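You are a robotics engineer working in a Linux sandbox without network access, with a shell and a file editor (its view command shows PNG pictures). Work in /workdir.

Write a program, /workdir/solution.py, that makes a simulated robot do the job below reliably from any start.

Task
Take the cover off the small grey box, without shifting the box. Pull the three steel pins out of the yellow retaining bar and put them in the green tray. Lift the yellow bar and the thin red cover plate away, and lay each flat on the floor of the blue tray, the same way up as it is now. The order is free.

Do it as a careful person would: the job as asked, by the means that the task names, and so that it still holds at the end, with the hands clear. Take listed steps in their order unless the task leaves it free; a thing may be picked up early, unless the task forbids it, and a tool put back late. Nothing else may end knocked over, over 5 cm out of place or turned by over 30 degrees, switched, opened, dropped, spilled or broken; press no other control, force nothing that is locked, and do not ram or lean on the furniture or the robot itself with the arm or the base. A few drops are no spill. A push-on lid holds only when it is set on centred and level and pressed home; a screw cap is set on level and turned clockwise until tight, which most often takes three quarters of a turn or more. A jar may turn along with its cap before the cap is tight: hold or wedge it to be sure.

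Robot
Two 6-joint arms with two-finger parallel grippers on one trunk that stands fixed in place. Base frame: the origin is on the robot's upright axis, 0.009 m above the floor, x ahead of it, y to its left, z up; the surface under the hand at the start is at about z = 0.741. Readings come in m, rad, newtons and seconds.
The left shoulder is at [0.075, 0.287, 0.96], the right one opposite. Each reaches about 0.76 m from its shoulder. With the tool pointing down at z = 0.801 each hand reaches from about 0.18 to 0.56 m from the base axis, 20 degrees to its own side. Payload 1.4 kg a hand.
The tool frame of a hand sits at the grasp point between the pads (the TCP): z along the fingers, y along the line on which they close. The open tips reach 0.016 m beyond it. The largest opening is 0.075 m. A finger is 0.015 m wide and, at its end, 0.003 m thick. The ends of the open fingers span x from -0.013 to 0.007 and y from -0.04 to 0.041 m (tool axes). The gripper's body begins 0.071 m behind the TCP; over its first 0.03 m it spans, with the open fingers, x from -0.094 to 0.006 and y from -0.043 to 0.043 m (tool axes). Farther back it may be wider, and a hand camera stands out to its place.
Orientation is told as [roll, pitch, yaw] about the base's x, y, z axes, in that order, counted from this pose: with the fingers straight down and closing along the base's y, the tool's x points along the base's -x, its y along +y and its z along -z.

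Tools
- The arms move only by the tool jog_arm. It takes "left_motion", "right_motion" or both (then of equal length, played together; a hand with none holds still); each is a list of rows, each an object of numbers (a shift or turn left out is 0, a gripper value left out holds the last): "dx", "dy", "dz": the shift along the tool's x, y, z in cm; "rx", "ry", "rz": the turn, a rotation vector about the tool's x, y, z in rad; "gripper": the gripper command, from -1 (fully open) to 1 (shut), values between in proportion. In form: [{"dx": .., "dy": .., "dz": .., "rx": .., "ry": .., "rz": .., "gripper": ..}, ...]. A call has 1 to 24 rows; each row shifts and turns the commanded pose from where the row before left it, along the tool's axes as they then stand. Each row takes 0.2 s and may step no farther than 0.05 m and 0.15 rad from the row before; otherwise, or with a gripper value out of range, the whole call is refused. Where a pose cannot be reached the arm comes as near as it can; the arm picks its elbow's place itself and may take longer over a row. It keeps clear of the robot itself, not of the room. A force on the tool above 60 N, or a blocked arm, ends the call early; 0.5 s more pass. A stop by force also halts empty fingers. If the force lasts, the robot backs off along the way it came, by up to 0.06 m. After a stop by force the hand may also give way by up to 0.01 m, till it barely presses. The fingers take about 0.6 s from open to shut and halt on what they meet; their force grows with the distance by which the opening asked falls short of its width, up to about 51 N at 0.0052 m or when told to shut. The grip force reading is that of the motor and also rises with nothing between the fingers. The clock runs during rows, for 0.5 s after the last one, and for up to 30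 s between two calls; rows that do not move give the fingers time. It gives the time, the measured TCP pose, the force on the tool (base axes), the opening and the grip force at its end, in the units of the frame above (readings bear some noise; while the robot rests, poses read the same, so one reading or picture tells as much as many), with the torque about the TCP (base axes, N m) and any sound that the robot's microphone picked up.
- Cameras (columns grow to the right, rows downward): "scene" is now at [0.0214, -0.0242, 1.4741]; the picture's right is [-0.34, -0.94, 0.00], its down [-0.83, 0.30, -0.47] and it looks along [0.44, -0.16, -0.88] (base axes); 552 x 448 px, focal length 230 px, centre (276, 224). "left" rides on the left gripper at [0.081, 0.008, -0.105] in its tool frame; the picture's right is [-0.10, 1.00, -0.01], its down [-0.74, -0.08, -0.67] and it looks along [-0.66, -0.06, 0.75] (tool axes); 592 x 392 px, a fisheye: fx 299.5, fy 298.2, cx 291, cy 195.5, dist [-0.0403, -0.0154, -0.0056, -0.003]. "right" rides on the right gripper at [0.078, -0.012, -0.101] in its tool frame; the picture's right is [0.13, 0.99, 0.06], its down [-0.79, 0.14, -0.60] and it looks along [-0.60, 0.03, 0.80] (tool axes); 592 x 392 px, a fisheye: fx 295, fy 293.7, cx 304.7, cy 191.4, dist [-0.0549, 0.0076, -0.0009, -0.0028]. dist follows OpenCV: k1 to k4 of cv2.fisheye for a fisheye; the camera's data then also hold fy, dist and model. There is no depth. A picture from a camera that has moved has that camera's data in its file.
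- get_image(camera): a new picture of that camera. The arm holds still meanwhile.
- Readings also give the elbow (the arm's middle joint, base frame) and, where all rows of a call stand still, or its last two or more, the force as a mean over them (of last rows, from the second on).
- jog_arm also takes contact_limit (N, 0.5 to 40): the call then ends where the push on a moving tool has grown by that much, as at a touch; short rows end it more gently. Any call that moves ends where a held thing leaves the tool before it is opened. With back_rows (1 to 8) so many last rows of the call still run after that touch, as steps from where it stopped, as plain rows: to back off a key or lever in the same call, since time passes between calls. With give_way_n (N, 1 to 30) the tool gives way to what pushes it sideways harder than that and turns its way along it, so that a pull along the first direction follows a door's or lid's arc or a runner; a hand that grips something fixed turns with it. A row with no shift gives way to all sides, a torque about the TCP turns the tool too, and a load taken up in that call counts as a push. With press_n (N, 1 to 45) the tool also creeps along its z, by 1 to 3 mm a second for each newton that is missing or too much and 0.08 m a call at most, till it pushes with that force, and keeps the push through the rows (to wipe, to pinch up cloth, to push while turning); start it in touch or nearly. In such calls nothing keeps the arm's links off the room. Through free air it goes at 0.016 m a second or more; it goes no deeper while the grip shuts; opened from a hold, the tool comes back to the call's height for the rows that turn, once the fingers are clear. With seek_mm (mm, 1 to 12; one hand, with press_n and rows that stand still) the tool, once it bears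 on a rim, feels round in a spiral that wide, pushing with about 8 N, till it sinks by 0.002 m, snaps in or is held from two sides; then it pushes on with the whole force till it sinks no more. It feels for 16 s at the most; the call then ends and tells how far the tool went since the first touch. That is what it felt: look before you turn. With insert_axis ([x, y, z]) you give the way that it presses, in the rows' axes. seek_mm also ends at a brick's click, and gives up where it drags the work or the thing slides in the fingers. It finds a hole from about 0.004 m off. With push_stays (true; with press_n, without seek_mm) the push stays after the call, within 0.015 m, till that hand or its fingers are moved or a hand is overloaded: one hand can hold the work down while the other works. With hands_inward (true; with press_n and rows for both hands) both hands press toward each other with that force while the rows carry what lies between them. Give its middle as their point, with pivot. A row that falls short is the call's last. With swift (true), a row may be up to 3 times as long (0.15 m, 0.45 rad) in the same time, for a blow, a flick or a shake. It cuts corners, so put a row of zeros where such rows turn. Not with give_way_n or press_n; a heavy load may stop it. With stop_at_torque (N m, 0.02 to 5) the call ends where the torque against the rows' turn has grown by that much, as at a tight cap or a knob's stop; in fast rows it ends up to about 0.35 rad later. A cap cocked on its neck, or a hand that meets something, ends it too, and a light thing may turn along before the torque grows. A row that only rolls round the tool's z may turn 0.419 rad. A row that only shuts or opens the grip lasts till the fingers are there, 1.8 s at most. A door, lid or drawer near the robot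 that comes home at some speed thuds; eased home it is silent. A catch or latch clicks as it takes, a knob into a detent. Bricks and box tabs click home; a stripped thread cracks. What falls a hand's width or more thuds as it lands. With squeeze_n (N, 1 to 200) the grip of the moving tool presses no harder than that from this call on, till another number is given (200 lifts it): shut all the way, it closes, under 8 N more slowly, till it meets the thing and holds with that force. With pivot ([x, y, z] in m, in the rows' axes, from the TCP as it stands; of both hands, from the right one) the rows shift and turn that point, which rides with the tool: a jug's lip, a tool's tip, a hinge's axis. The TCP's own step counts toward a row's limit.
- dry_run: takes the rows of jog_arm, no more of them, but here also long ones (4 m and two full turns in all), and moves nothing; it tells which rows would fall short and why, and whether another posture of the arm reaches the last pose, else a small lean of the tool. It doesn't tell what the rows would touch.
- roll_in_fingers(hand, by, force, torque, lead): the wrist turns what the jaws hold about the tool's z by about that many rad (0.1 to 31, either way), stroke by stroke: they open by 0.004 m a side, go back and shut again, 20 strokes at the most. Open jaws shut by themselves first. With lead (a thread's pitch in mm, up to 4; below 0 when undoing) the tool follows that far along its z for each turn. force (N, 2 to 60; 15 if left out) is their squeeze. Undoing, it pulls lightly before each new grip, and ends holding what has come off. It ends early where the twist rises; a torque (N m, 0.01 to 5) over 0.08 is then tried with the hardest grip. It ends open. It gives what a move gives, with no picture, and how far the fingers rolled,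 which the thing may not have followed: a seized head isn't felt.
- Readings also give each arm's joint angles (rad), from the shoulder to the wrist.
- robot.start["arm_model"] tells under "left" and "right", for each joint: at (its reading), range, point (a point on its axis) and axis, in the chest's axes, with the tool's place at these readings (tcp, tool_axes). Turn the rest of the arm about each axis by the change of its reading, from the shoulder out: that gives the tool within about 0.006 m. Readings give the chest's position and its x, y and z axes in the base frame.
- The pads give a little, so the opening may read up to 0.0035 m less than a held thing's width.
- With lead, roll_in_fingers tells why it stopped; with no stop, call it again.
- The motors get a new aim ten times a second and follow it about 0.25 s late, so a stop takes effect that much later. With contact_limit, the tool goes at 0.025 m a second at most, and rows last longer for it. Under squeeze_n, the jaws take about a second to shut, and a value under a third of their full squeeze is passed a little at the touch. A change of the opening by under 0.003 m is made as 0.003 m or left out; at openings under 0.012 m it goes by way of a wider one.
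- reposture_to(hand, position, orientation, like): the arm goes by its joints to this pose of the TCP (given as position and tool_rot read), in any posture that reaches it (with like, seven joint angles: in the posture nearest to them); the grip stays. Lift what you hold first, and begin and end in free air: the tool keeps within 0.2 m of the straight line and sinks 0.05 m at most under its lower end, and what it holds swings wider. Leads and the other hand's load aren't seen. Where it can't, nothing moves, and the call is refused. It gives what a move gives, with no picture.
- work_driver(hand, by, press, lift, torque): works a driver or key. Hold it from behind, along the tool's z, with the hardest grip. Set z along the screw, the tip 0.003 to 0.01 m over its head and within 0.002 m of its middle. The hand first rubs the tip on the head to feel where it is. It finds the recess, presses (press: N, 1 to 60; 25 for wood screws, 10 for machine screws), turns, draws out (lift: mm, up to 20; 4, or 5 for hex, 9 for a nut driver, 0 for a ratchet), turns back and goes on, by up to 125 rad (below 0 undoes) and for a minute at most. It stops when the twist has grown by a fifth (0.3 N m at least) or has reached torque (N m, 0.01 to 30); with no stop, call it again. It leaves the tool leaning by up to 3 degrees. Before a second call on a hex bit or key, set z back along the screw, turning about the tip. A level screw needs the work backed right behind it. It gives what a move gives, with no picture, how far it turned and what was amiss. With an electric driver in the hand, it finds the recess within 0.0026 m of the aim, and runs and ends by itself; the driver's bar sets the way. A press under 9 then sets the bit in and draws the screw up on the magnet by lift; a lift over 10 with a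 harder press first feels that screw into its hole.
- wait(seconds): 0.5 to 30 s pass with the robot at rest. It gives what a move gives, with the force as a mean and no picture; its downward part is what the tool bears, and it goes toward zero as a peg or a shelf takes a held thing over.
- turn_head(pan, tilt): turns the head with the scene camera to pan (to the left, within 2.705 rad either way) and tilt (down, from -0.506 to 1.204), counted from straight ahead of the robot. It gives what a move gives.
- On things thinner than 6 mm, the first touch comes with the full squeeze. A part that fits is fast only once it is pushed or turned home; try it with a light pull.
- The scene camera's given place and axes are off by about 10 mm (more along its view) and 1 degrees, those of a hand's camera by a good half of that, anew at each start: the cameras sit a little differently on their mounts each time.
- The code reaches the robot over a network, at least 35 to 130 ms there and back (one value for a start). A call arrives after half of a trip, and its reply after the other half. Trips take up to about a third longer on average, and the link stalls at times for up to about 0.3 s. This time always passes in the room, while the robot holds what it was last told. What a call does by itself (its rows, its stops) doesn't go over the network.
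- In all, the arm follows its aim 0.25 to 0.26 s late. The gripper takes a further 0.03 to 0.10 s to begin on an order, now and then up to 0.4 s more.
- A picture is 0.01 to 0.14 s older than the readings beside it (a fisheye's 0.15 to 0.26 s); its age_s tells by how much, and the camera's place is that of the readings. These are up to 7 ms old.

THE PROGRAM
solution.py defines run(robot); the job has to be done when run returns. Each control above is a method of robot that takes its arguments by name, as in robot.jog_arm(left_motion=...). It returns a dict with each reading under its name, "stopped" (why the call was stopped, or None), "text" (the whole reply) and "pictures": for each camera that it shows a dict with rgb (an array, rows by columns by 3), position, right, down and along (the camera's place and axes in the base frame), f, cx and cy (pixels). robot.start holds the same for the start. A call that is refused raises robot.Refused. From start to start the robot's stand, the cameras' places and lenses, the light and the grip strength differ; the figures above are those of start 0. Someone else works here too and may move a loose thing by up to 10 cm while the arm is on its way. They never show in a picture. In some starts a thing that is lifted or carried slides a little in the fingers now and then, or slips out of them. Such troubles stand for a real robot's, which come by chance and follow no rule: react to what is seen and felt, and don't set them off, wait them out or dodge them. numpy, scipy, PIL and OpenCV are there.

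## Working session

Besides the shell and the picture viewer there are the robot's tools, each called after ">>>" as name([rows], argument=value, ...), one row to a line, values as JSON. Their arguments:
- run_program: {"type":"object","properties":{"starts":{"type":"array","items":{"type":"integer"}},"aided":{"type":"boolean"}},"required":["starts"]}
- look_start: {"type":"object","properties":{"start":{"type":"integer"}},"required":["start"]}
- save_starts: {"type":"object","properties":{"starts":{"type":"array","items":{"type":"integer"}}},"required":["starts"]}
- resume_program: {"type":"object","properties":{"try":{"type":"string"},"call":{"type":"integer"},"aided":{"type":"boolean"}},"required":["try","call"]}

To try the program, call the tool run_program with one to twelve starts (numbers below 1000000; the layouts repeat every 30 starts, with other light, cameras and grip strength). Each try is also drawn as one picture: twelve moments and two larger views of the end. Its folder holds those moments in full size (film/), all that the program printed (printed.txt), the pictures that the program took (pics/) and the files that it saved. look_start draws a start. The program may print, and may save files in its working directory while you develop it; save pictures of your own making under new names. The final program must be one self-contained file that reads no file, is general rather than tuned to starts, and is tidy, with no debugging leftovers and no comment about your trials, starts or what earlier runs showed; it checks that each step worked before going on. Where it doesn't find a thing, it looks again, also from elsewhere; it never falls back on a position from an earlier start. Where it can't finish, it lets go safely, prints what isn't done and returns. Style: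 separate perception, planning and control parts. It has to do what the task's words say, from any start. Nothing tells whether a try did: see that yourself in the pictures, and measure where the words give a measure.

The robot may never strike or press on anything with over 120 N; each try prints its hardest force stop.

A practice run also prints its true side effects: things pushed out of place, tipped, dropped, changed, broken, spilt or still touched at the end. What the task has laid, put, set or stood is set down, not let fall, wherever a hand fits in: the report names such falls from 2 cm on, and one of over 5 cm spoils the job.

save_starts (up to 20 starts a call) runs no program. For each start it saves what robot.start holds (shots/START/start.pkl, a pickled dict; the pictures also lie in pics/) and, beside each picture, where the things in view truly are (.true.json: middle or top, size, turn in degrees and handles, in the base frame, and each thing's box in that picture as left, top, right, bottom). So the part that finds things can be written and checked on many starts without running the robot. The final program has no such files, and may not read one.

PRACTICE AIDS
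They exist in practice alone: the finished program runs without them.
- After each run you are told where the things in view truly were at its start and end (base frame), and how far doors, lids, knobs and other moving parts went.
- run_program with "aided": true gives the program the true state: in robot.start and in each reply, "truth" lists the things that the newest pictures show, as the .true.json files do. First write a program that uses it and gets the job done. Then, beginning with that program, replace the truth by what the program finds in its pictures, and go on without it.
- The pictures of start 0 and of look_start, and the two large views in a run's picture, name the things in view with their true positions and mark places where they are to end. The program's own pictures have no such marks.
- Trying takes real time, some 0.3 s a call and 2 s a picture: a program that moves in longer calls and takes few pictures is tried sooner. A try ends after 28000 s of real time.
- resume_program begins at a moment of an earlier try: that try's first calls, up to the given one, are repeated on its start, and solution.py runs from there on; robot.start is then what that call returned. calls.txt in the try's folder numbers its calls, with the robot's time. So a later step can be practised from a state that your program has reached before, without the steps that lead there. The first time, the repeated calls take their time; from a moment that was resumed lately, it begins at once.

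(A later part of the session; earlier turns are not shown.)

View /workdir/v/hands.png

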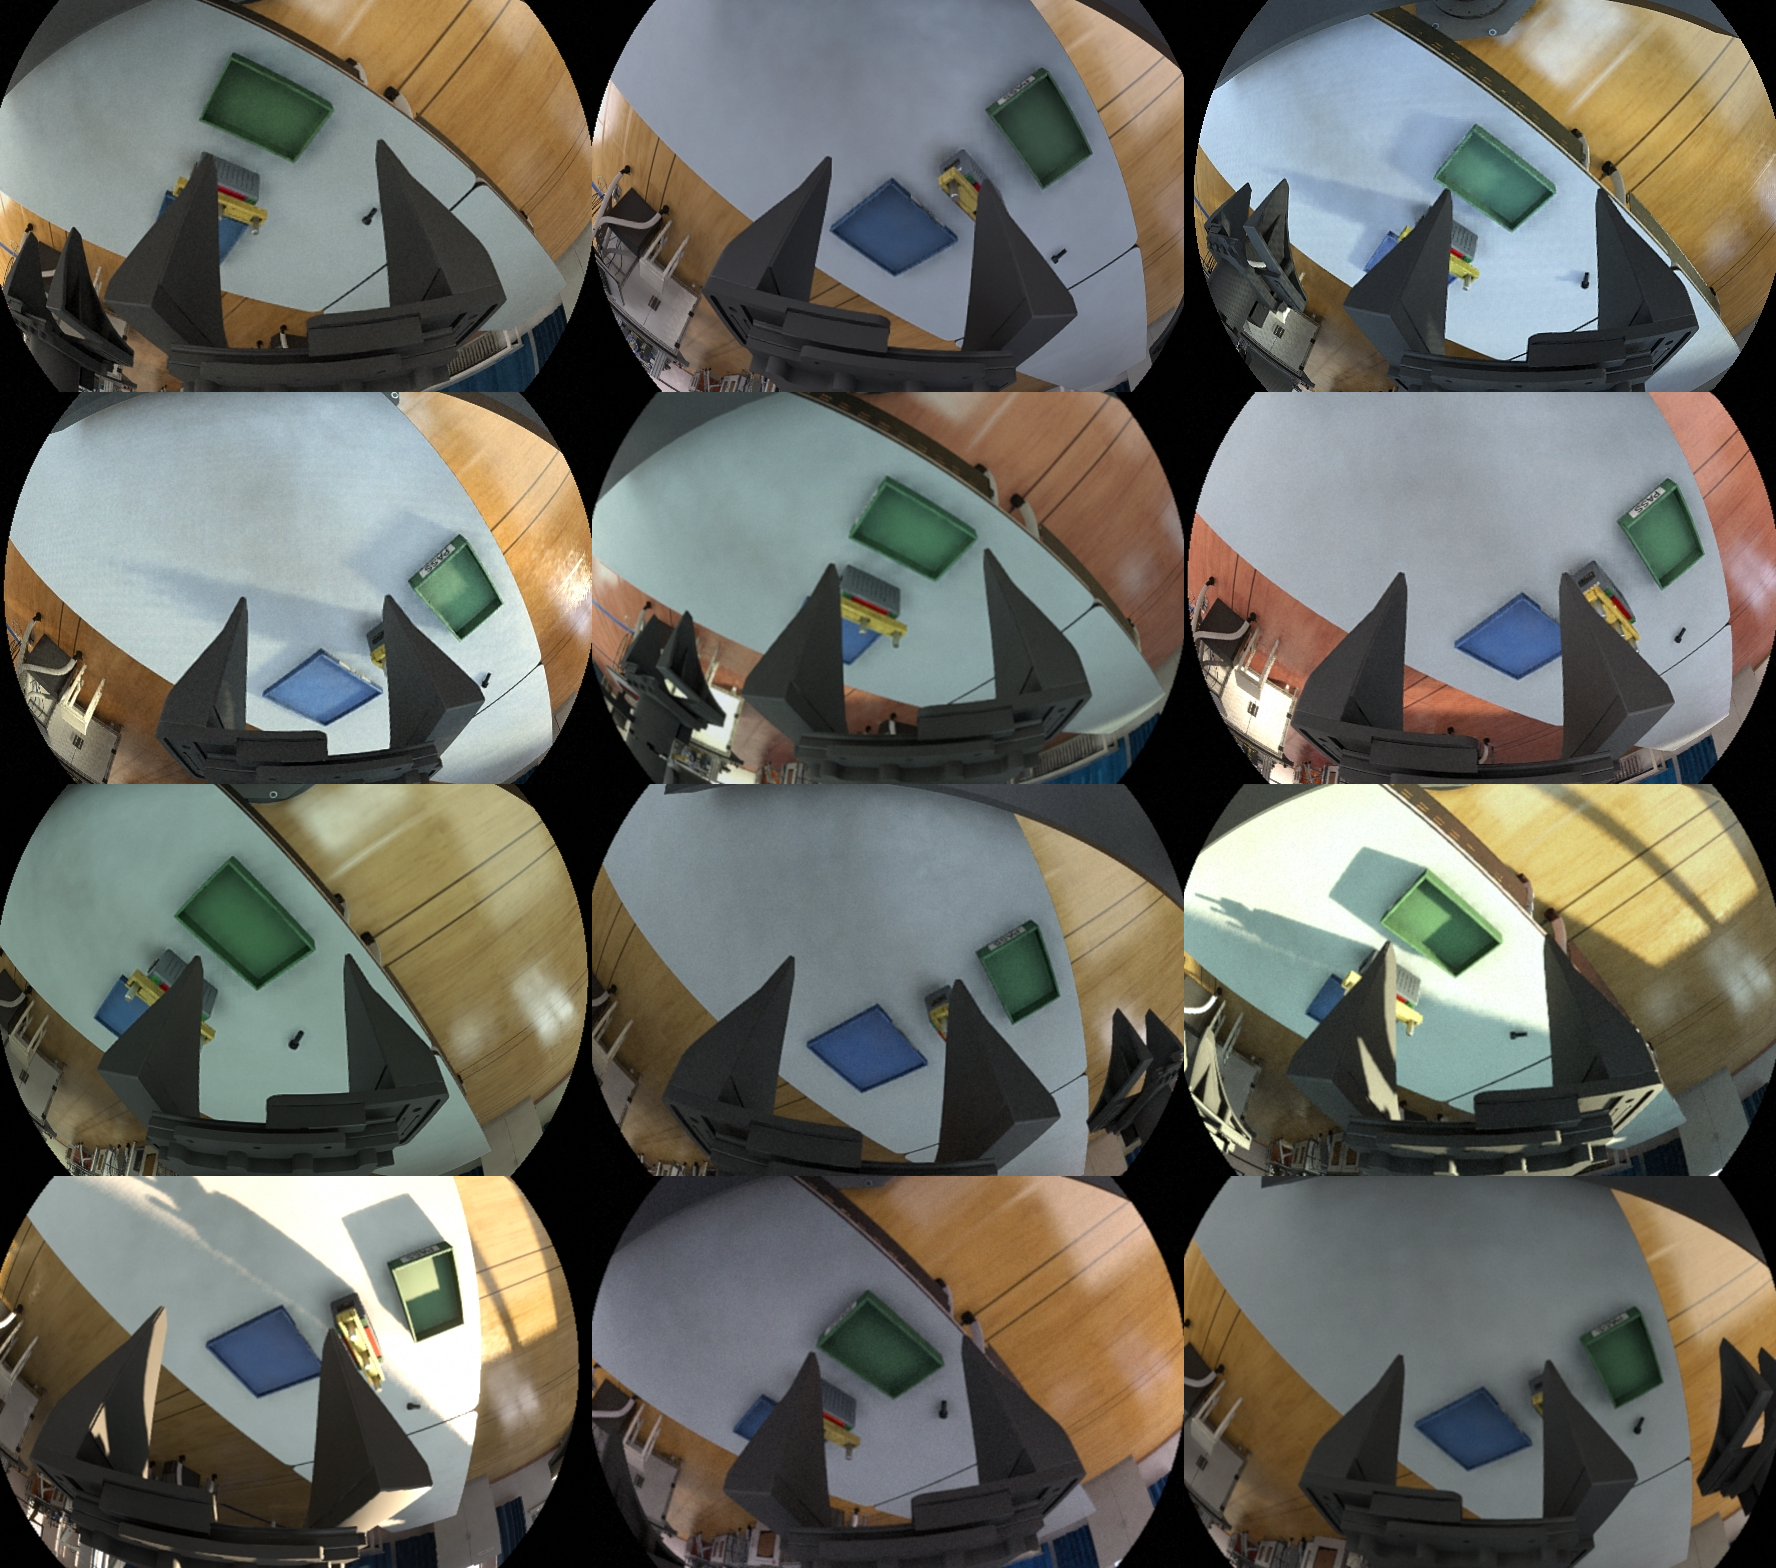

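```bash
mkdir -p /workdir/dev && cd /workdir && cat > dev/base.py <<'E'
import numpy as np, cv2, pickle, time
from scipy.spatial.transform import Rotation as Rot
DOWN=np.diag([-1.,1.,-1.])
def rv(v): return Rot.from_rotvec(v).as_matrix()
def logr(R): return Rot.from_matrix(R).as_rotvec()
def rz(a): return rv([0,0,a])
def tool_R(rpy): return Rot.from_euler('xyz',rpy).as_matrix()@DOWN
def lean_R(heading,lean,side=0.):
    return rz(heading)@rv([side,0,0])@rv([0,-lean,0])@DOWN
class Kin:
    def __init__(s,start,side):
        m=start['arm_model'][side]
        s.idx=[i for i,a in enumerate(m['axis']) if np.linalg.norm(a)>.5]
        g=lambda k:np.array(m[k],float)[s.idx]
        s.at,s.rng,s.pt,s.ax=g('at'),g('range'),g('point')+start['chest position'],g('axis')
        s.ax/=np.linalg.norm(s.ax,axis=1)[:,None]
        s.tcp=np.array(m['tcp'])+start['chest position']; s.R=np.array(m['tool_axes']).T
        s.K=[np.cross(np.eye(3),a) for a in s.ax]
    def fk(s,q,full=False):
        R=np.eye(3);t=np.zeros(3);P=[];A=[]
        for i in range(6):
            P.append(R@s.pt[i]+t);A.append(R@s.ax[i])
            d=q[i]-s.at[i];K=s.K[i]
            Ri=np.eye(3)+np.sin(d)*K+(1-np.cos(d))*K@K
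            t=t+R@(s.pt[i]-Ri@s.pt[i]);R=R@Ri
        p=R@s.tcp+t
        if full: return p,R@s.R,np.array(P),np.array(A)
        return p,R@s.R
    def ik(s,p,R,q=None,margin=0.05):
        q=np.array(s.at if q is None else q,float)
        for it in range(60):
            p0,R0,P,A=s.fk(q,True)
            e=np.r_[p-p0,0.2*logr(R@R0.T)]
            if np.linalg.norm(e)<1e-5: break
            J=np.vstack([np.cross(A,p0-P).T,0.2*A.T])
            d=np.linalg.solve(J.T@J+1e-5*np.eye(6),J.T@e)
            d*=min(1,0.3/np.abs(d).max())
            q=np.clip(q+d,s.rng[:,0]+margin,s.rng[:,1]-margin)
        return q,np.linalg.norm(e)
E
cat > t_k.py <<'E'
import sys; sys.path.insert(0,'dev')
from base import *
np.set_printoptions(precision=3,suppress=True,linewidth=200)
d=pickle.load(open('shots/0/start.pkl','rb'))
for side in ['left','right']:
  k=Kin(d,side)
  for s in range(1,4):
    e=pickle.load(open(f'shots/{s}/start.pkl','rb'))
    p,R=k.fk(np.array(e[side+'_joint angles'])[k.idx])
    print(p-e[side+'_position'],logr(R@tool_R(e[side+'_tool_rot']).T))
k=Kin(d,'right')
for z in [0.75,0.8,0.85,0.9,0.95]:
    o=[]
    for lean in [0,10,20,30,40,50,60]:
        best=0
        for r in np.arange(0.3,0.8,0.01):
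            q,err=k.ik(np.array([0.06+r,-0.3,z]),lean_R(0,np.radians(lean)))
            if err<1e-3: best=r;bq=q
        o.append(f'{lean}:{best:.2f}(q3 {bq[2]:.2f} q4 {bq[3]:.2f})')
    print(z,*o)
E
python3 t_k.py
```

```text
[ 0.  0. -0.] [-0.001 -0.    -0.   ]
[ 0. -0.  0.] [-0.001 -0.    -0.   ]
[0. 0. 0.] [-0.001 -0.001 -0.   ]
[-0. -0. -0.] [-0.001  0.     0.   ]
[-0.  0. -0.] [-0.    -0.001 -0.002]
[ 0. -0.  0.] [-0.    -0.001  0.   ]
0.75 0:0.49(q3 0.39 q4 1.31) 10:0.53(q3 0.47 q4 1.10) 20:0.57(q3 0.55 q4 0.88) 30:0.61(q3 0.59 q4 0.67) 40:0.65(q3 0.57 q4 0.47) 50:0.69(q3 0.40 q4 0.33) 60:0.72(q3 0.24 q4 0.18)
0.8 0:0.48(q3 0.54 q4 1.33) 10:0.52(q3 0.58 q4 1.15) 20:0.57(q3 0.35 q4 1.08) 30:0.61(q3 0.47 q4 0.82) 40:0.65(q3 0.50 q4 0.60) 50:0.69(q3 0.39 q4 0.44) 60:0.72(q3 0.44 q4 0.18)
0.85 0:0.47(q3 0.53 q4 1.44) 10:0.51(q3 0.56 q4 1.26) 20:0.56(q3 0.30 q4 1.21) 30:0.60(q3 0.49 q4 0.92) 40:0.64(q3 0.56 q4 0.67) 50:0.68(q3 0.55 q4 0.45) 60:0.72(q3 0.29 q4 0.35)
0.9 0:0.44(q3 0.78 q4 1.43) 10:0.50(q3 0.34 q4 1.47) 20:0.54(q3 0.49 q4 1.21) 30:0.59(q3 0.24 q4 1.14) 40:0.63(q3 0.49 q4 0.81) 50:0.67(q3 0.54 q4 0.56) 60:0.71(q3 0.45 q4 0.37)
0.95 0:0.40(q3 0.97 q4 1.46) 10:0.47(q3 0.58 q4 1.46) 20:0.52(q3 0.43 q4 1.35) 30:0.57(q3 0.20 q4 1.27) 40:0.61(q3 0.53 q4 0.89) 50:0.66(q3 0.31 q4 0.77) 60:0.70(q3 0.34 q4 0.52)
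```

```bash
cd /workdir && cat > dev/e1.py <<'E'
LOG=[]
class Arm:
    def __init__(s,robot,side):
        s.r=robot;s.side=side;s.k=Kin(robot.start,side);s.upd(robot.start);s.cp,s.cR=s.p.copy(),s.R.copy()
    def upd(s,d):
        s.d=d;s.p=np.array(d[s.side+'_position']);s.R=tool_R(d[s.side+'_tool_rot'])
    def go(s,p,R=None,step=0.03,grip=None,hold=0,**kw):
        p=np.array(p,float);R=s.cR if R is None else R
        w=logr(s.cR.T@R);n=int(max(1,np.ceil(np.linalg.norm(p-s.cp)/step),np.ceil(np.linalg.norm(w)/0.12)))
        rows=[]
        for i in range(n):
            d=(s.cR@rv(w*i/n)).T@(p-s.cp)/n*100
            row=dict(dx=d[0],dy=d[1],dz=d[2],rx=w[0]/n,ry=w[1]/n,rz=w[2]/n)
            if grip is not None: row['gripper']=grip
            rows.append({k:float(v) for k,v in row.items()})
        rows+=[{'dx':0.}]*hold
        for i in range(0,len(rows),24):
            d=s.r.jog_arm(**{s.side+'_motion':rows[i:i+24]},**kw)
        s.cp,s.cR=p,R;s.upd(d)
        print(s.side,'t',d['time'],'cmd',p.round(4),'err mm',((s.p-p)*1000).round(1),'rot',np.degrees(logr(s.R@R.T)).round(2),'F',d[s.side+'_ft_force'],'open',d[s.side+'_opening'],d['stopped'],list(d.get('pictures',{})))
        return d
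def pic(robot,cam,tag):
    d=robot.get_image(camera=cam);LOG.append((tag,cam,d));return d
def run(robot):
    np.set_printoptions(suppress=True,linewidth=200)
    T={t['name']:t for t in robot.start['truth'] if 'centre' in t}
    L,Rr=Arm(robot,'left'),Arm(robot,'right')
    bar=T['dowel pin holder'];c=np.array(bar['centre']);yaw=np.radians(bar['yaw']+180)
    d=L.go([0.3,0.3,0.98]);print(d['text']);print(d.keys())
    for i in range(2): L.go(L.cp)
    d=pic(robot,'scene','s0');print(d['text']);print(d.keys())
    for dz in [0.12,0.07,0.055]:
        Rr.go(c+[0,0,dz],lean_R(yaw,np.radians(20)));Rr.go(Rr.cp)
        pic(robot,'right','r%f'%dz)
    Rr.go(Rr.cp,grip=0,hold=4);pic(robot,'right','half')
    Rr.go(Rr.cp,grip=1,hold=4);pic(robot,'right','shut')
    L.go([0.33,0.14,0.93],lean_R(yaw-np.pi/2,np.radians(30)));pic(robot,'left','seeR')
    L.go([0.30,0.10,0.92],lean_R(-1.1,np.radians(40)));pic(robot,'left','seeR')
    pic(robot,'scene','s1')
    for ax in range(3):
        for dd in [1,1,1,1,1,1,-1,-1,-1,-1,-1,-1]:
            Rr.go(Rr.cp+np.eye(3)[ax]*0.002*dd)
    Rr.go([0.3,-0.3,0.98],lean_R(0,0.2),grip=-1)
    for dz in [0.12,0.06]:
        L.go(c+[0,0,dz],lean_R(yaw-np.pi/2,np.radians(20)));pic(robot,'left','l%f'%dz)
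    print(robot.dry_run(left_motion=[dict(dx=-20.)]))
    pickle.dump(LOG,open('log.pkl','wb'))
E
cat dev/base.py dev/e1.py > solution.py
```

```text
(no output)
```

>>> run_program(starts=[0], aided=true)

```text
start 0: the program ran to its end; ended at 56 s after 64 calls; force stops 0; side effects: none; picture: runs/003_start0/film.png
truly, at the start (base frame, m): dowel pin middle [0.485, 0.026, 0.827], turned -129.0 degrees; pass tray top [0.348, 0.063, 0.745], turned -39.0 degrees; dowel pin middle [0.45, -0.018, 0.827], turned -129.0 degrees; dowel pin middle [0.415, -0.061, 0.827], turned -129.0 degrees; dowel pin holder middle [0.45, -0.018, 0.813], turned -129.0 degrees; workpiece tray top [0.575, -0.117, 0.745], turned -129.0 degrees; blank plate middle [0.45, -0.018, 0.803], turned -129.0 degrees; controller module middle [0.45, -0.018, 0.771], turned -39.0 degrees; pass tray middle [0.348, 0.063, 0.753], turned -39.0 degrees; workpiece tray middle [0.575, -0.117, 0.748], turned -129.0 degrees; cap screw middle [0.586, 0.215, 0.748], turned -123.0 degrees
truly, at the end (base frame, m): dowel pin middle [0.485, 0.026, 0.827], turned -129.0 degrees; pass tray top [0.348, 0.063, 0.745], turned -39.0 degrees; dowel pin middle [0.45, -0.016, 0.827], turned -130.0 degrees; dowel pin middle [0.415, -0.061, 0.827], turned -129.0 degrees; dowel pin holder middle [0.45, -0.018, 0.813], turned -129.0 degrees; workpiece tray top [0.575, -0.117, 0.745], turned -129.0 degrees; blank plate middle [0.45, -0.018, 0.803], turned -129.0 degrees; controller module middle [0.45, -0.018, 0.771], turned -39.0 degrees; pass tray middle [0.348, 0.063, 0.753], turned -39.0 degrees; workpiece tray middle [0.575, -0.117, 0.748], turned -129.0 degrees; cap screw middle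 [0.586, 0.215, 0.748], turned -123.0 degrees
ne []
right t 48.7 cmd [ 0.45  -0.018  0.87 ] err mm [-1.7 -0.6 -3.6] rot [-0.44  0.64 -0.22] F [3.7, 3.9, 0.6] open 0.0 None []
right t 49.5 cmd [ 0.45  -0.018  0.868] err mm [-0.6  0.2 -2.1] rot [-0.18  0.42 -0.22] F [2.8, 3.2, 1.1] open 0.0 None []
right t 52.6 cmd [ 0.3  -0.3   0.98] err mm [1.7 0.4 0.6] rot [ 0.28 -0.34 -0.06] F [0.9, 1.3, -0.4] open 0.075 None []
left t 54.6 cmd [ 0.45  -0.018  0.933] err mm [1.9 0.7 4.6] rot [-0.74 -0.57 -0.38] F [-5.1, 4.4, -1.6] open 0.075 None []
left t 55.8 cmd [ 0.45  -0.018  0.873] err mm [ 0.7 -1.   4.1] rot [-0.42 -0.17 -0.38] F [4.4, -3.2, 1.4] open 0.075 None []
{'stopped': None, 'text': "left hand would fall short: row 1 (row 1: the arm can't take that pose from this posture; short by 0.154 m and 0.0 rad; no clear posture reaches the last pose from here)", 'left hand would fall short': "row 1 (row 1: the arm can't take that pose from this posture; short by 0.154 m and 0.0 rad; no clear posture reaches the last pose from here)", 'truth': [{'name': 'dowel pin', 'centre': [0.485, 0.026, 0.827], 'size': [0.01, 0.01, 0.036], 'yaw': -129.0, 'tilt': 0, 'foot_top_z': [0.809, 0.845]}, {'name': 'pass tray', 'top': [0.348, 0.063, 0.745], 'size': [0.09, 0.14], 'yaw': -39.0}, {'name': 'dowel pin', 'centre': [0.45, -0.016, 0.827], 'size': [0.01, 0.01, 0.036], 'yaw': -130.0, 'tilt': 0, 'foot_top_z': [0.809, 0.845]}, {'name': 'dowel pin', 'centre': [0.415, -0.061, 0.827], 'size': [0.01, 0.01, 0.036], 'yaw': -129.0, 'tilt': 0, 'foot_top_z': [0.809, 0.845]}, {'name': 'dowel pin holder', 'centre': [0.45, -0.018, 0.813], 'size': [0.137, 0.025, 0.016], 'yaw': -129.0, 'tilt': 0, 'foot_top_z': [0.805, 0.821]}, {'name': 'workpiece tray', 'top': [0.575, -0.117, 0.745], 'size': [0.15, 0.14], 'yaw': -129.0},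 {'name': 'blank plate', 'centre': [0.45, -0.018, 0.803], 'size': [0.06, 0.04, 0.004], 'yaw': -129.0, 'tilt': 0, 'foot_top_z': [0.801, 0.805]}, {'name': 'controller module', 'centre': [0.45, -0.018, 0.771], 'size': [0.045, 0.1, 0.06], 'yaw': -39.0, 'tilt': 0, 'foot_top_z': [0.741, 0.801]}, {'name': 'pass tray', 'centre': [0.348, 0.063, 0.753], 'size': [0.1, 0.15, 0.025], 'yaw': -39.0, 'tilt': 0, 'foot_top_z': [0.741, 0.766]}, {'name': 'workpiece tray', 'centre': [0.575, -0.117, 0.748], 'size': [0.16, 0.15, 0.014], 'yaw': -129.0, 'tilt': 0, 'foot_top_z': [0.741, 0.755]}, {'name': 'cap screw', 'centre': [0.586, 0.215, 0.748], 'size': [0.017, 0.016, 0.035], 'yaw': -123.0, 'tilt': 98, 'foot_top_z': [0.737, 0.758]}], 'pictures': {}}
```

```bash
cd /workdir; ls runs/003_start0 runs/003_start0/*/; cut -c1-330 runs/003_start0/printed.txt | grep -v "^{" | head -120
```

```text
runs/003_start0:
calls.txt
film
film.png
log.pkl
pics
printed.txt
solution.py

runs/003_start0/film/:
00_0s.png
01_4s.png
02_9s.png
03_15s.png
04_19s.png
05_25s.png
06_30s.png
07_36s.png
08_42s.png
09_48s.png
10_55s.png
11_56s.png

runs/003_start0/pics/:
000_left.json
000_left.png
000_right.json
000_right.png
000_scene.json
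000_scene.png
004_scene.json
004_scene.png
007_right.json
007_right.png
011_right.json
011_right.png
014_right.json
014_right.png
016_right.json
016_right.png
019_right.json
019_right.png
021_left.json
021_left.png
023_left.json
023_left.png
024_scene.json
024_scene.png
069_left.json
069_left.png
071_left.json
071_left.png
left t 2.2 cmd [0.3  0.3  0.98] err mm [-0.7  0.6  3.4] rot [ 0.74 -0.52  0.12] F [-0.9, -1.1, 1.7] open 0.075 None []
time: 2.2
left_position: [0.2993, 0.3006, 0.9834]
left_tool_rot: [0.002, -0.007, 0.0]
left_ft_force: [-0.9, -1.1, 1.7]
left_moment: [0.09, 0.05, 0.06]
left_opening: 0.075
left_gripper_force: 0.1
left_joint angles: [-0.002, 0.035, 0.0, 1.777, 1.323, 1.573, -0.003]
left_elbow: [0.089, 0.3002, 1.2239]
right_position: [0.3092, -0.1226, 0.9981]
right_tool_rot: [0.009, 0.0, 0.004]
right_ft_force: [-0.5, -0.7, -0.7]
right_moment: [0.02, -0.01, 0.0]
right_opening: 0.075
right_gripper_force: 0.0
right_joint angles: [0.539, 0.271, 0.0, 1.443, 1.422, 1.562, 0.536]
right_elbow: [0.138, -0.2529, 1.2143]
left joints allow a turn about the tool's z of: [2.094, -2.094]
chest position: [0.0001, 0.0001, 0.9599]
chest axes: [[1.0, 0.0, 0.0], [0.0, 1.0, 0.0], [0.0, 0.0, 1.0]]
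head pan, tilt: [-0.344, 1.08]
dict_keys(['stopped', 'text', 'time', 'left_position', 'left_tool_rot', 'left_ft_force', 'left_moment', 'left_opening', 'left_gripper_force', 'left_joint angles', 'left_elbow', 'right_position', 'right_tool_rot', 'right_ft_force', 'right_moment', 'right_opening', 'right_gripper_force', 'right_joint angles', 'right_elbow', "left 
left t 3.0 cmd [0.3  0.3  0.98] err mm [-0.8  0.5  3.4] rot [ 0.63 -0.52  0.12] F [-0.3, -1.2, 1.0] open 0.075 None []
left t 3.9 cmd [0.3  0.3  0.98] err mm [-0.8  0.5  3.4] rot [ 0.63 -0.52  0.12] F [0.0, -1.1, 1.9] open 0.075 None []
taken
dict_keys(['stopped', 'text', 'taken', 'truth', 'pictures'])
right t 6.2 cmd [ 0.45  -0.018  0.933] err mm [ 0.6 -2.2  3. ] rot [-0.26 -0.13 -0.68] F [-9.3, -5.7, -3.4] open 0.075 None []
right t 7.1 cmd [ 0.45  -0.018  0.933] err mm [ 0.6 -2.1  3.1] rot [-0.17 -0.21 -0.68] F [-4.9, -3.5, -1.1] open 0.075 None []
right t 8.2 cmd [ 0.45  -0.018  0.883] err mm [3.4 0.  6. ] rot [ 0.09 -0.7  -0.64] F [-0.5, -0.2, 2.0] open 0.075 None []
right t 9.1 cmd [ 0.45  -0.018  0.883] err mm [ 2.7 -0.4  5. ] rot [-0.09 -0.55 -0.7 ] F [0.4, -0.9, 1.5] open 0.075 None []
right t 10.0 cmd [ 0.45  -0.018  0.868] err mm [ 3.  -0.5  6. ] rot [ 0.   -0.63 -0.7 ] F [0.3, 0.6, 2.2] open 0.075 None []
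right t 10.9 cmd [ 0.45  -0.018  0.868] err mm [ 3.  -0.6  6.1] rot [ 0.   -0.63 -0.7 ] F [-0.3, 0.2, 0.7] open 0.075 None []
right t 13.0 cmd [ 0.45  -0.018  0.868] err mm [ 2.5 -0.4  3.3] rot [ 0.16 -0.62 -0.6 ] F [0.8, 0.0, 1.2] open 0.038 None []
right t 15.0 cmd [ 0.45  -0.018  0.868] err mm [ 1.7 -0.7  3.2] rot [ 0.09 -0.42 -0.62] F [-3.7, -3.9, -0.7] open 0.0 None []
left t 17.4 cmd [0.33 0.14 0.93] err mm [ 1.6 -0.4 -0.9] rot [0.2  0.25 0.38] F [3.7, -1.4, 1.6] open 0.075 None []
left t 18.9 cmd [0.3  0.1  0.92] err mm [-0.1  1.2 -2.2] rot [0.43 0.42 0.66] F [2.4, 0.1, 0.7] open 0.075 None []
right t 20.3 cmd [ 0.452 -0.018  0.868] err mm [ 1.1 -0.5  2.4] rot [ 0.08 -0.35 -0.37] F [-7.4, -5.6, -1.9] open 0.0 None []
right t 21.2 cmd [ 0.454 -0.018  0.868] err mm [ 1.3 -0.5  2.6] rot [ 0.14 -0.46 -0.39] F [-4.8, -2.7, -0.2] open 0.0 None []
right t 22.0 cmd [ 0.456 -0.018  0.868] err mm [0.8 0.5 3.9] rot [ 0.23 -0.53 -0.28] F [-2.5, -0.5, 0.1] open 0.0 None []
right t 22.9 cmd [ 0.458 -0.018  0.868] err mm [0.2 0.5 3.9] rot [ 0.1 -0.5 -0.3] F [-6.1, -3.8, -1.9] open 0.0 None []
right t 23.7 cmd [ 0.46  -0.018  0.868] err mm [0.1 0.5 3.2] rot [ 0.23 -0.53 -0.34] F [-7.8, -4.4, -1.9] open 0.0 None []
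right t 24.5 cmd [ 0.462 -0.018  0.868] err mm [ 0.1 -0.2  3. ] rot [ 0.23 -0.53 -0.34] F [-8.8, -5.6, -1.4] open 0.0 None []
right t 25.4 cmd [ 0.46  -0.018  0.868] err mm [2.  0.  3.3] rot [ 0.16 -0.61 -0.32] F [-1.8, -0.8, 0.3] open 0.0 None []
right t 26.2 cmd [ 0.458 -0.018  0.868] err mm [ 1.8 -0.7  1.3] rot [-0.02 -0.2  -0.24] F [1.8, 1.1, 0.4] open 0.0 None []
right t 27.0 cmd [ 0.456 -0.018  0.868] err mm [-0.1 -2.6 -4.1] rot [-0.54  0.44 -0.18] F [7.5, 5.2, 1.3] open 0.0 None []
right t 27.9 cmd [ 0.454 -0.018  0.868] err mm [ 0.  -3.  -5.6] rot [-0.65  0.66 -0.14] F [5.0, 3.6, -0.2] open 0.0 None []
right t 28.7 cmd [ 0.452 -0.018  0.868] err mm [ 0.7 -2.8 -6.3] rot [-0.65  0.66 -0.08] F [5.9, 3.4, 1.3] open 0.0 None []
right t 29.5 cmd [ 0.45  -0.018  0.868] err mm [ 0.4 -3.2 -5.8] rot [-0.65  0.66 -0.08] F [5.0, 3.5, 0.2] open 0.0 None []
right t 30.3 cmd [ 0.45  -0.016  0.868] err mm [-1.1 -3.1 -5.8] rot [-0.61  0.71  0.05] F [0.5, -0.4, -1.2] open 0.0 None []
right t 31.2 cmd [ 0.45  -0.014  0.868] err mm [-1.4 -4.  -5.5] rot [-0.61  0.71  0.05] F [-0.4, -1.5, -1.6] open 0.0 None []
right t 32.0 cmd [ 0.45  -0.012  0.868] err mm [-1.3 -3.7 -4.1] rot [-0.31  0.53  0.07] F [-0.4, -1.3, -1.0] open 0.0 None []
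right t 32.8 cmd [ 0.45  -0.01   0.868] err mm [ 0.  -2.9 -1.1] rot [-0.02  0.16  0.15] F [-5.6, -5.0, -1.3] open 0.0 None []
right t 33.6 cmd [ 0.45  -0.008  0.868] err mm [ 0.1 -2.5  0.7] rot [ 0.13 -0.11  0.11] F [-7.1, -4.4, -0.5] open 0.0 None []
right t 34.5 cmd [ 0.45  -0.006  0.868] err mm [ 1.1 -1.5  3.6] rot [ 0.49 -0.39  0.11] F [-8.4, -6.9, -1.6] open 0.0 None []
right t 35.3 cmd [ 0.45  -0.008  0.868] err mm [1.4 0.2 3.8] rot [ 0.49 -0.39  0.11] F [-0.8, -0.8, 0.7] open 0.0 None []
right t 36.1 cmd [ 0.45  -0.01   0.868] err mm [0.7 0.4 2.3] rot [ 0.25 -0.14  0.01] F [2.3, 1.4, 1.1] open 0.0 None []
right t 37.0 cmd [ 0.45  -0.012  0.868] err mm [-0.1  0.4  0.7] rot [0.13 0.17 0.01] F [6.6, 5.5, 1.5] open 0.0 None []
right t 37.8 cmd [ 0.45  -0.014  0.868] err mm [-1.   1.3 -1.5] rot [-0.09  0.35 -0.16] F [3.0, 3.7, 1.3] open 0.0 None []
right t 38.6 cmd [ 0.45  -0.016  0.868] err mm [-0.6  2.3 -2.1] rot [-0.09  0.35 -0.16] F [4.7, 2.6, 0.9] open 0.0 None []
right t 39.5 cmd [ 0.45  -0.018  0.868] err mm [-0.7  2.1 -2. ] rot [-0.09  0.35 -0.22] F [5.2, 3.6, 1.5] open 0.0 None []
right t 40.3 cmd [ 0.45  -0.018  0.87 ] err mm [-1.   1.7 -4. ] rot [-0.09  0.35 -0.22] F [4.5, 4.4, 0.5] open 0.0 None []
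right t 41.1 cmd [ 0.45  -0.018  0.872] err mm [-0.4  0.7 -5.8] rot [-0.18  0.42 -0.22] F [-1.8, 0.8, -0.7] open 0.0 None []
right t 41.9 cmd [ 0.45  -0.018  0.874] err mm [-1.4  0.5 -7.6] rot [-0.3   0.45 -0.29] F [5.9, 3.2, -0.9] open 0.0 None []
right t 42.8 cmd [ 0.45  -0.018  0.876] err mm [-2.5 -1.5 -9.6] rot [-0.59  0.83 -0.2 ] F [-1.6, -0.3, -2.0] open 0.0 None []
right t 43.6 cmd [ 0.45  -0.018  0.878] err mm [-2.2 -0.9 -9.1] rot [-0.54  0.79 -0.2 ] F [-0.6, -0.3, -2.6] open 0.0 None []
right t 44.4 cmd [ 0.45  -0.018  0.88 ] err mm [-1.8 -0.6 -9. ] rot [-0.54  0.79 -0.2 ] F [-0.7, 1.4, -1.4] open 0.0 None []
right t 45.2 cmd [ 0.45  -0.018  0.878] err mm [-1.8 -0.6 -7.2] rot [-0.54  0.79 -0.2 ] F [-0.5, 0.1, -1.2] open 0.0 None []
right t 46.1 cmd [ 0.45  -0.018  0.876] err mm [-1.6 -0.4 -5.2] rot [-0.54  0.79 -0.2 ] F [1.1, 0.9, -0.4] open 0.0 None []
right t 46.9 cmd [ 0.45  -0.018  0.874] err mm [-0.7  0.1 -3.6] rot [-0.36  0.57 -0.22] F [3.4, 2.3, 0.4] open 0.0 None []
right t 47.9 cmd [ 0.45  -0.018  0.872] err mm [-1.4  0.1 -3.6] rot [-0.44  0.64 -0.22] F [2.1, 1.2, -0.2] open 0.0 None []
right t 48.7 cmd [ 0.45  -0.018  0.87 ] err mm [-1.7 -0.6 -3.6] rot [-0.44  0.64 -0.22] F [3.7, 3.9, 0.6] open 0.0 None []
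right t 49.5 cmd [ 0.45  -0.018  0.868] err mm [-0.6  0.2 -2.1] rot [-0.18  0.42 -0.22] F [2.8, 3.2, 1.1] open 0.0 None []
right t 52.6 cmd [ 0.3  -0.3   0.98] err mm [1.7 0.4 0.6] rot [ 0.28 -0.34 -0.06] F [0.9, 1.3, -0.4] open 0.075 None []
left t 54.6 cmd [ 0.45  -0.018  0.933] err mm [1.9 0.7 4.6] rot [-0.74 -0.57 -0.38] F [-5.1, 4.4, -1.6] open 0.075 None []
left t 55.8 cmd [ 0.45  -0.018  0.873] err mm [ 0.7 -1.   4.1] rot [-0.42 -0.17 -0.38] F [4.4, -3.2, 1.4] open 0.075 None []
```

View /workdir/runs/003_start0/film.png

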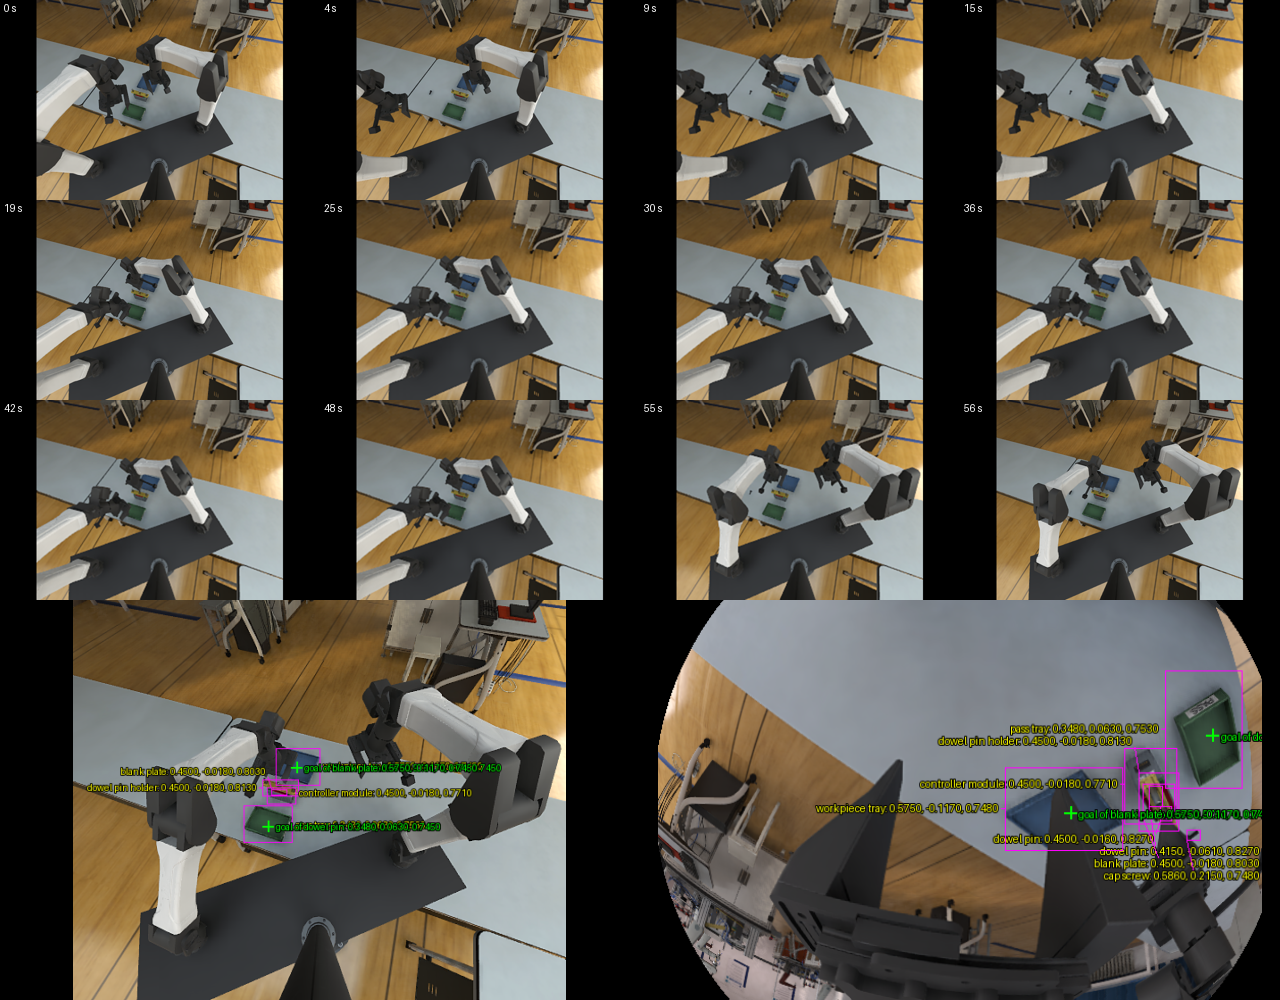

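```bash
cd /workdir; cat > mont.py <<'E'
import sys,cv2,numpy as np
out,cols,sc=sys.argv[1],int(sys.argv[2]),float(sys.argv[3])
ims=[cv2.resize(cv2.imread(f),None,fx=sc,fy=sc,interpolation=cv2.INTER_CUBIC if sc>1 else cv2.INTER_AREA) for f in sys.argv[4:]]
for im,f in zip(ims,sys.argv[4:]): cv2.putText(im,f.split('/')[-1],(2,12),0,0.45,(0,255,255),1)
h=max(i.shape[0] for i in ims);w=max(i.shape[1] for i in ims)
ims=[np.pad(i,((0,h-i.shape[0]),(0,w-i.shape[1]),(0,0))) for i in ims]
while len(ims)%cols: ims.append(0*ims[0])
cv2.imwrite(out,np.vstack([np.hstack(ims[i:i+cols]) for i in range(0,len(ims),cols)]))
E
P=runs/003_start0/pics; python3 mont.py v/a.png 2 1.5 $P/007_right.png $P/014_right.png $P/019_right.png $P/023_left.png $P/069_left.png $P/071_left.png
```

```text
(no output)
```

View /workdir/v/a.png

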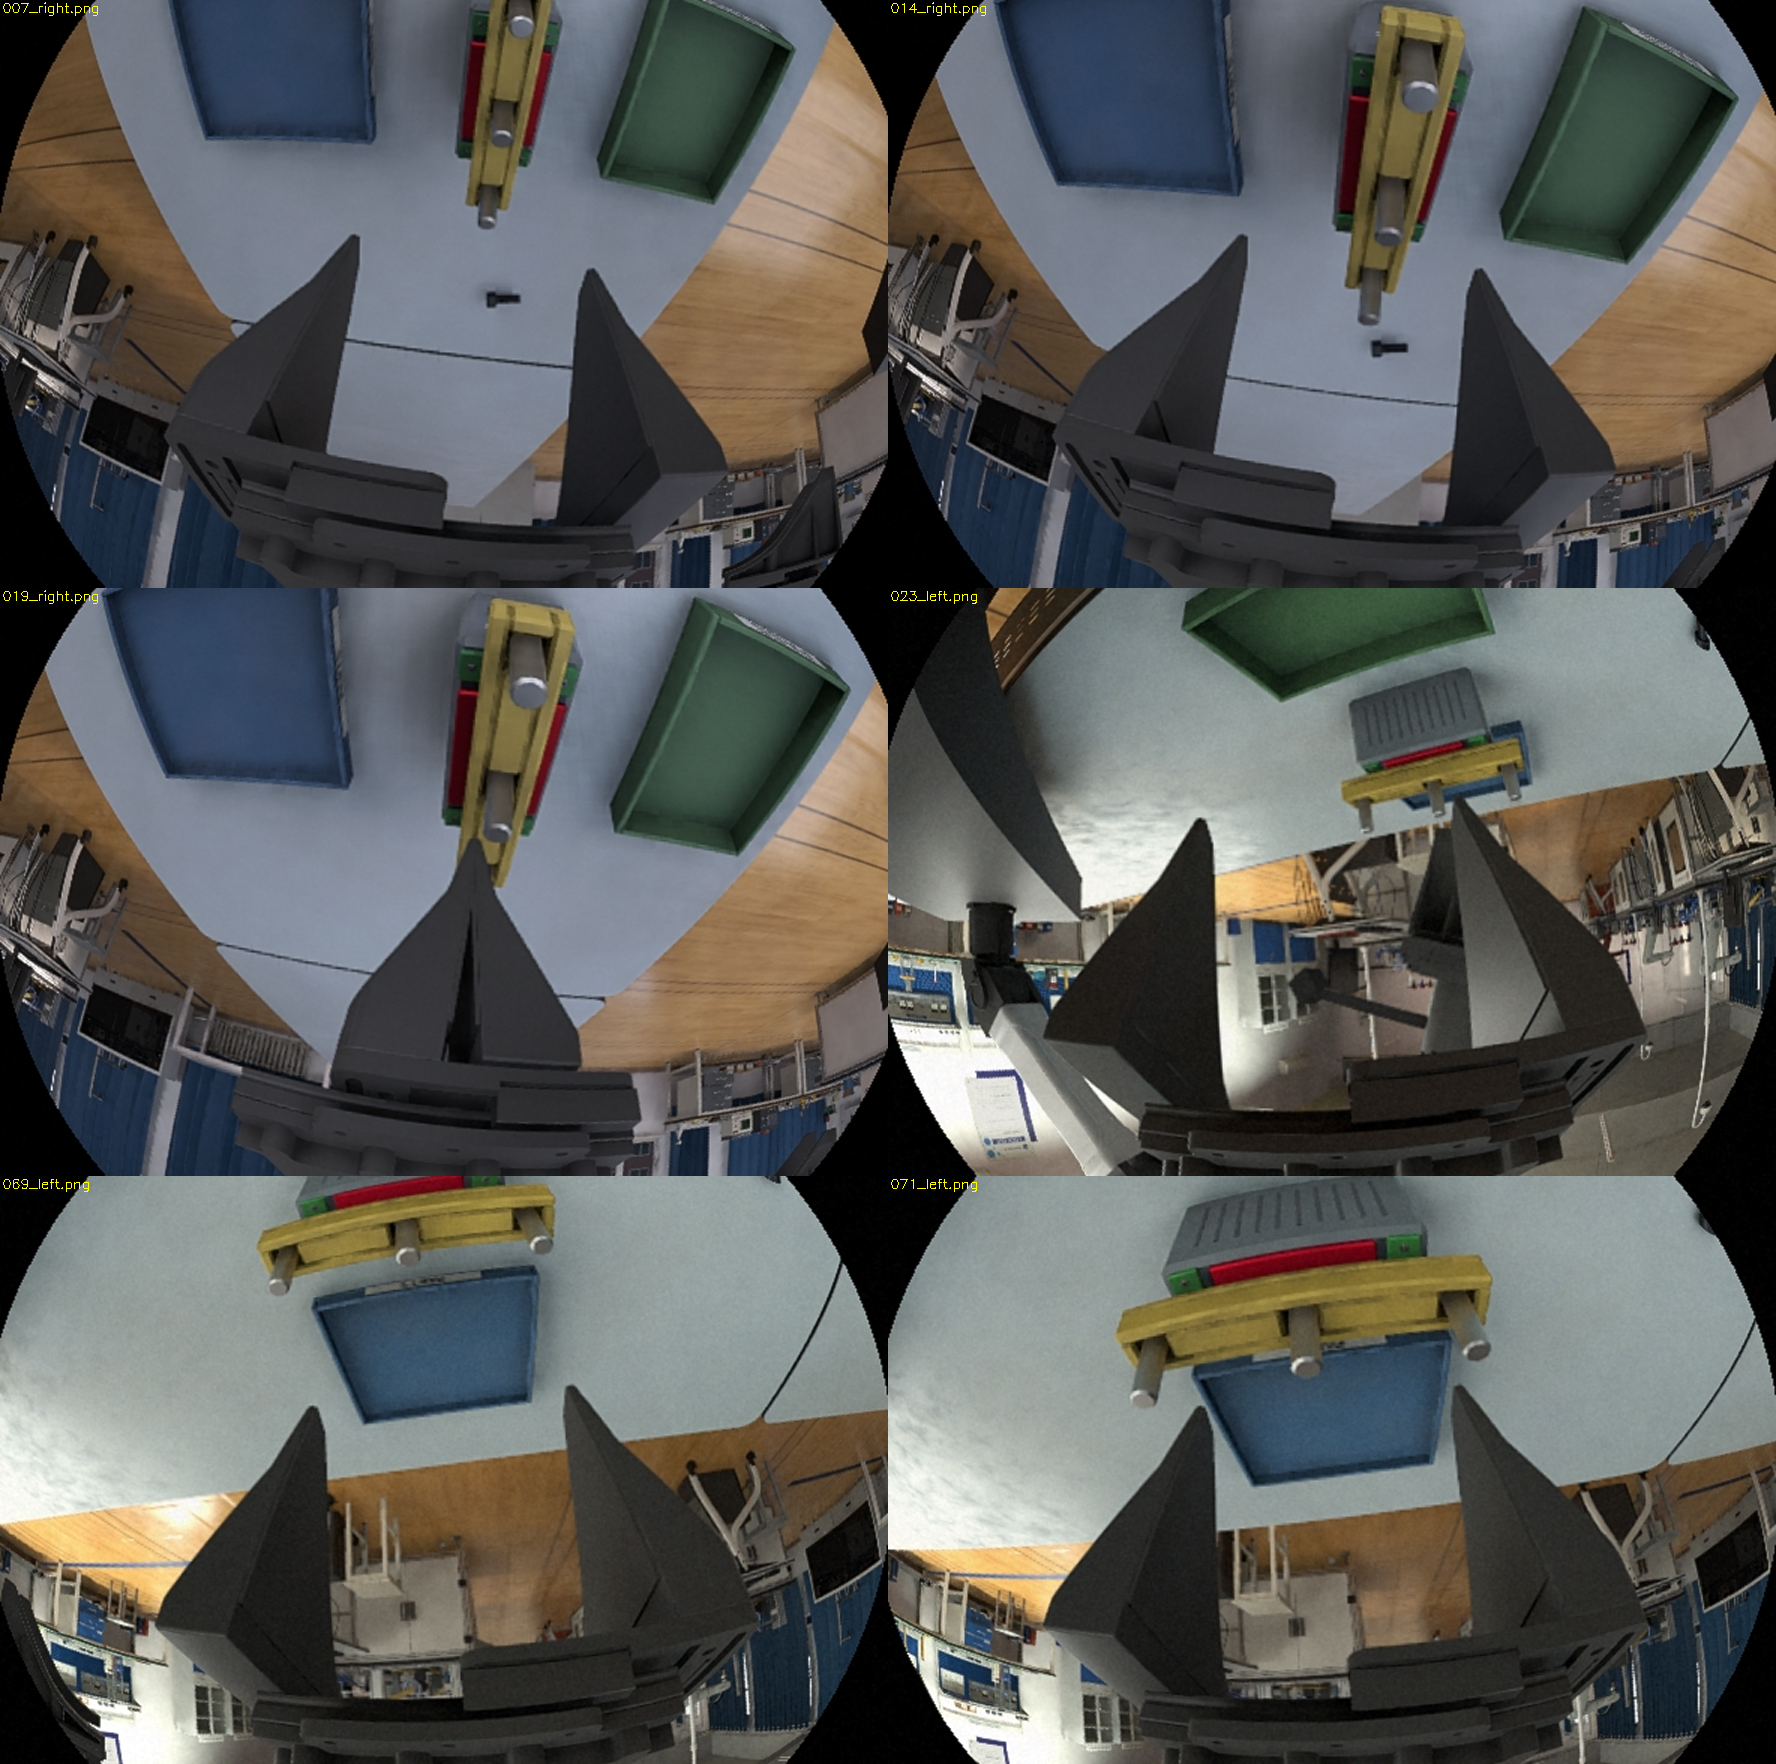

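```bash
cd /workdir; python3 -c "
import cv2,numpy as np
P='runs/003_start0/pics/'
def c(f,x,y,w,h,s): return cv2.resize(cv2.imread(P+f)[y:y+h,x:x+w],None,fx=s,fy=s,interpolation=cv2.INTER_CUBIC)
a=np.hstack([c('014_right.png',260,0,170,220,4),c('023_left.png',270,30,200,220,4)])
cv2.imwrite('v/a.png',a)
"
```

```text
(no output)
```

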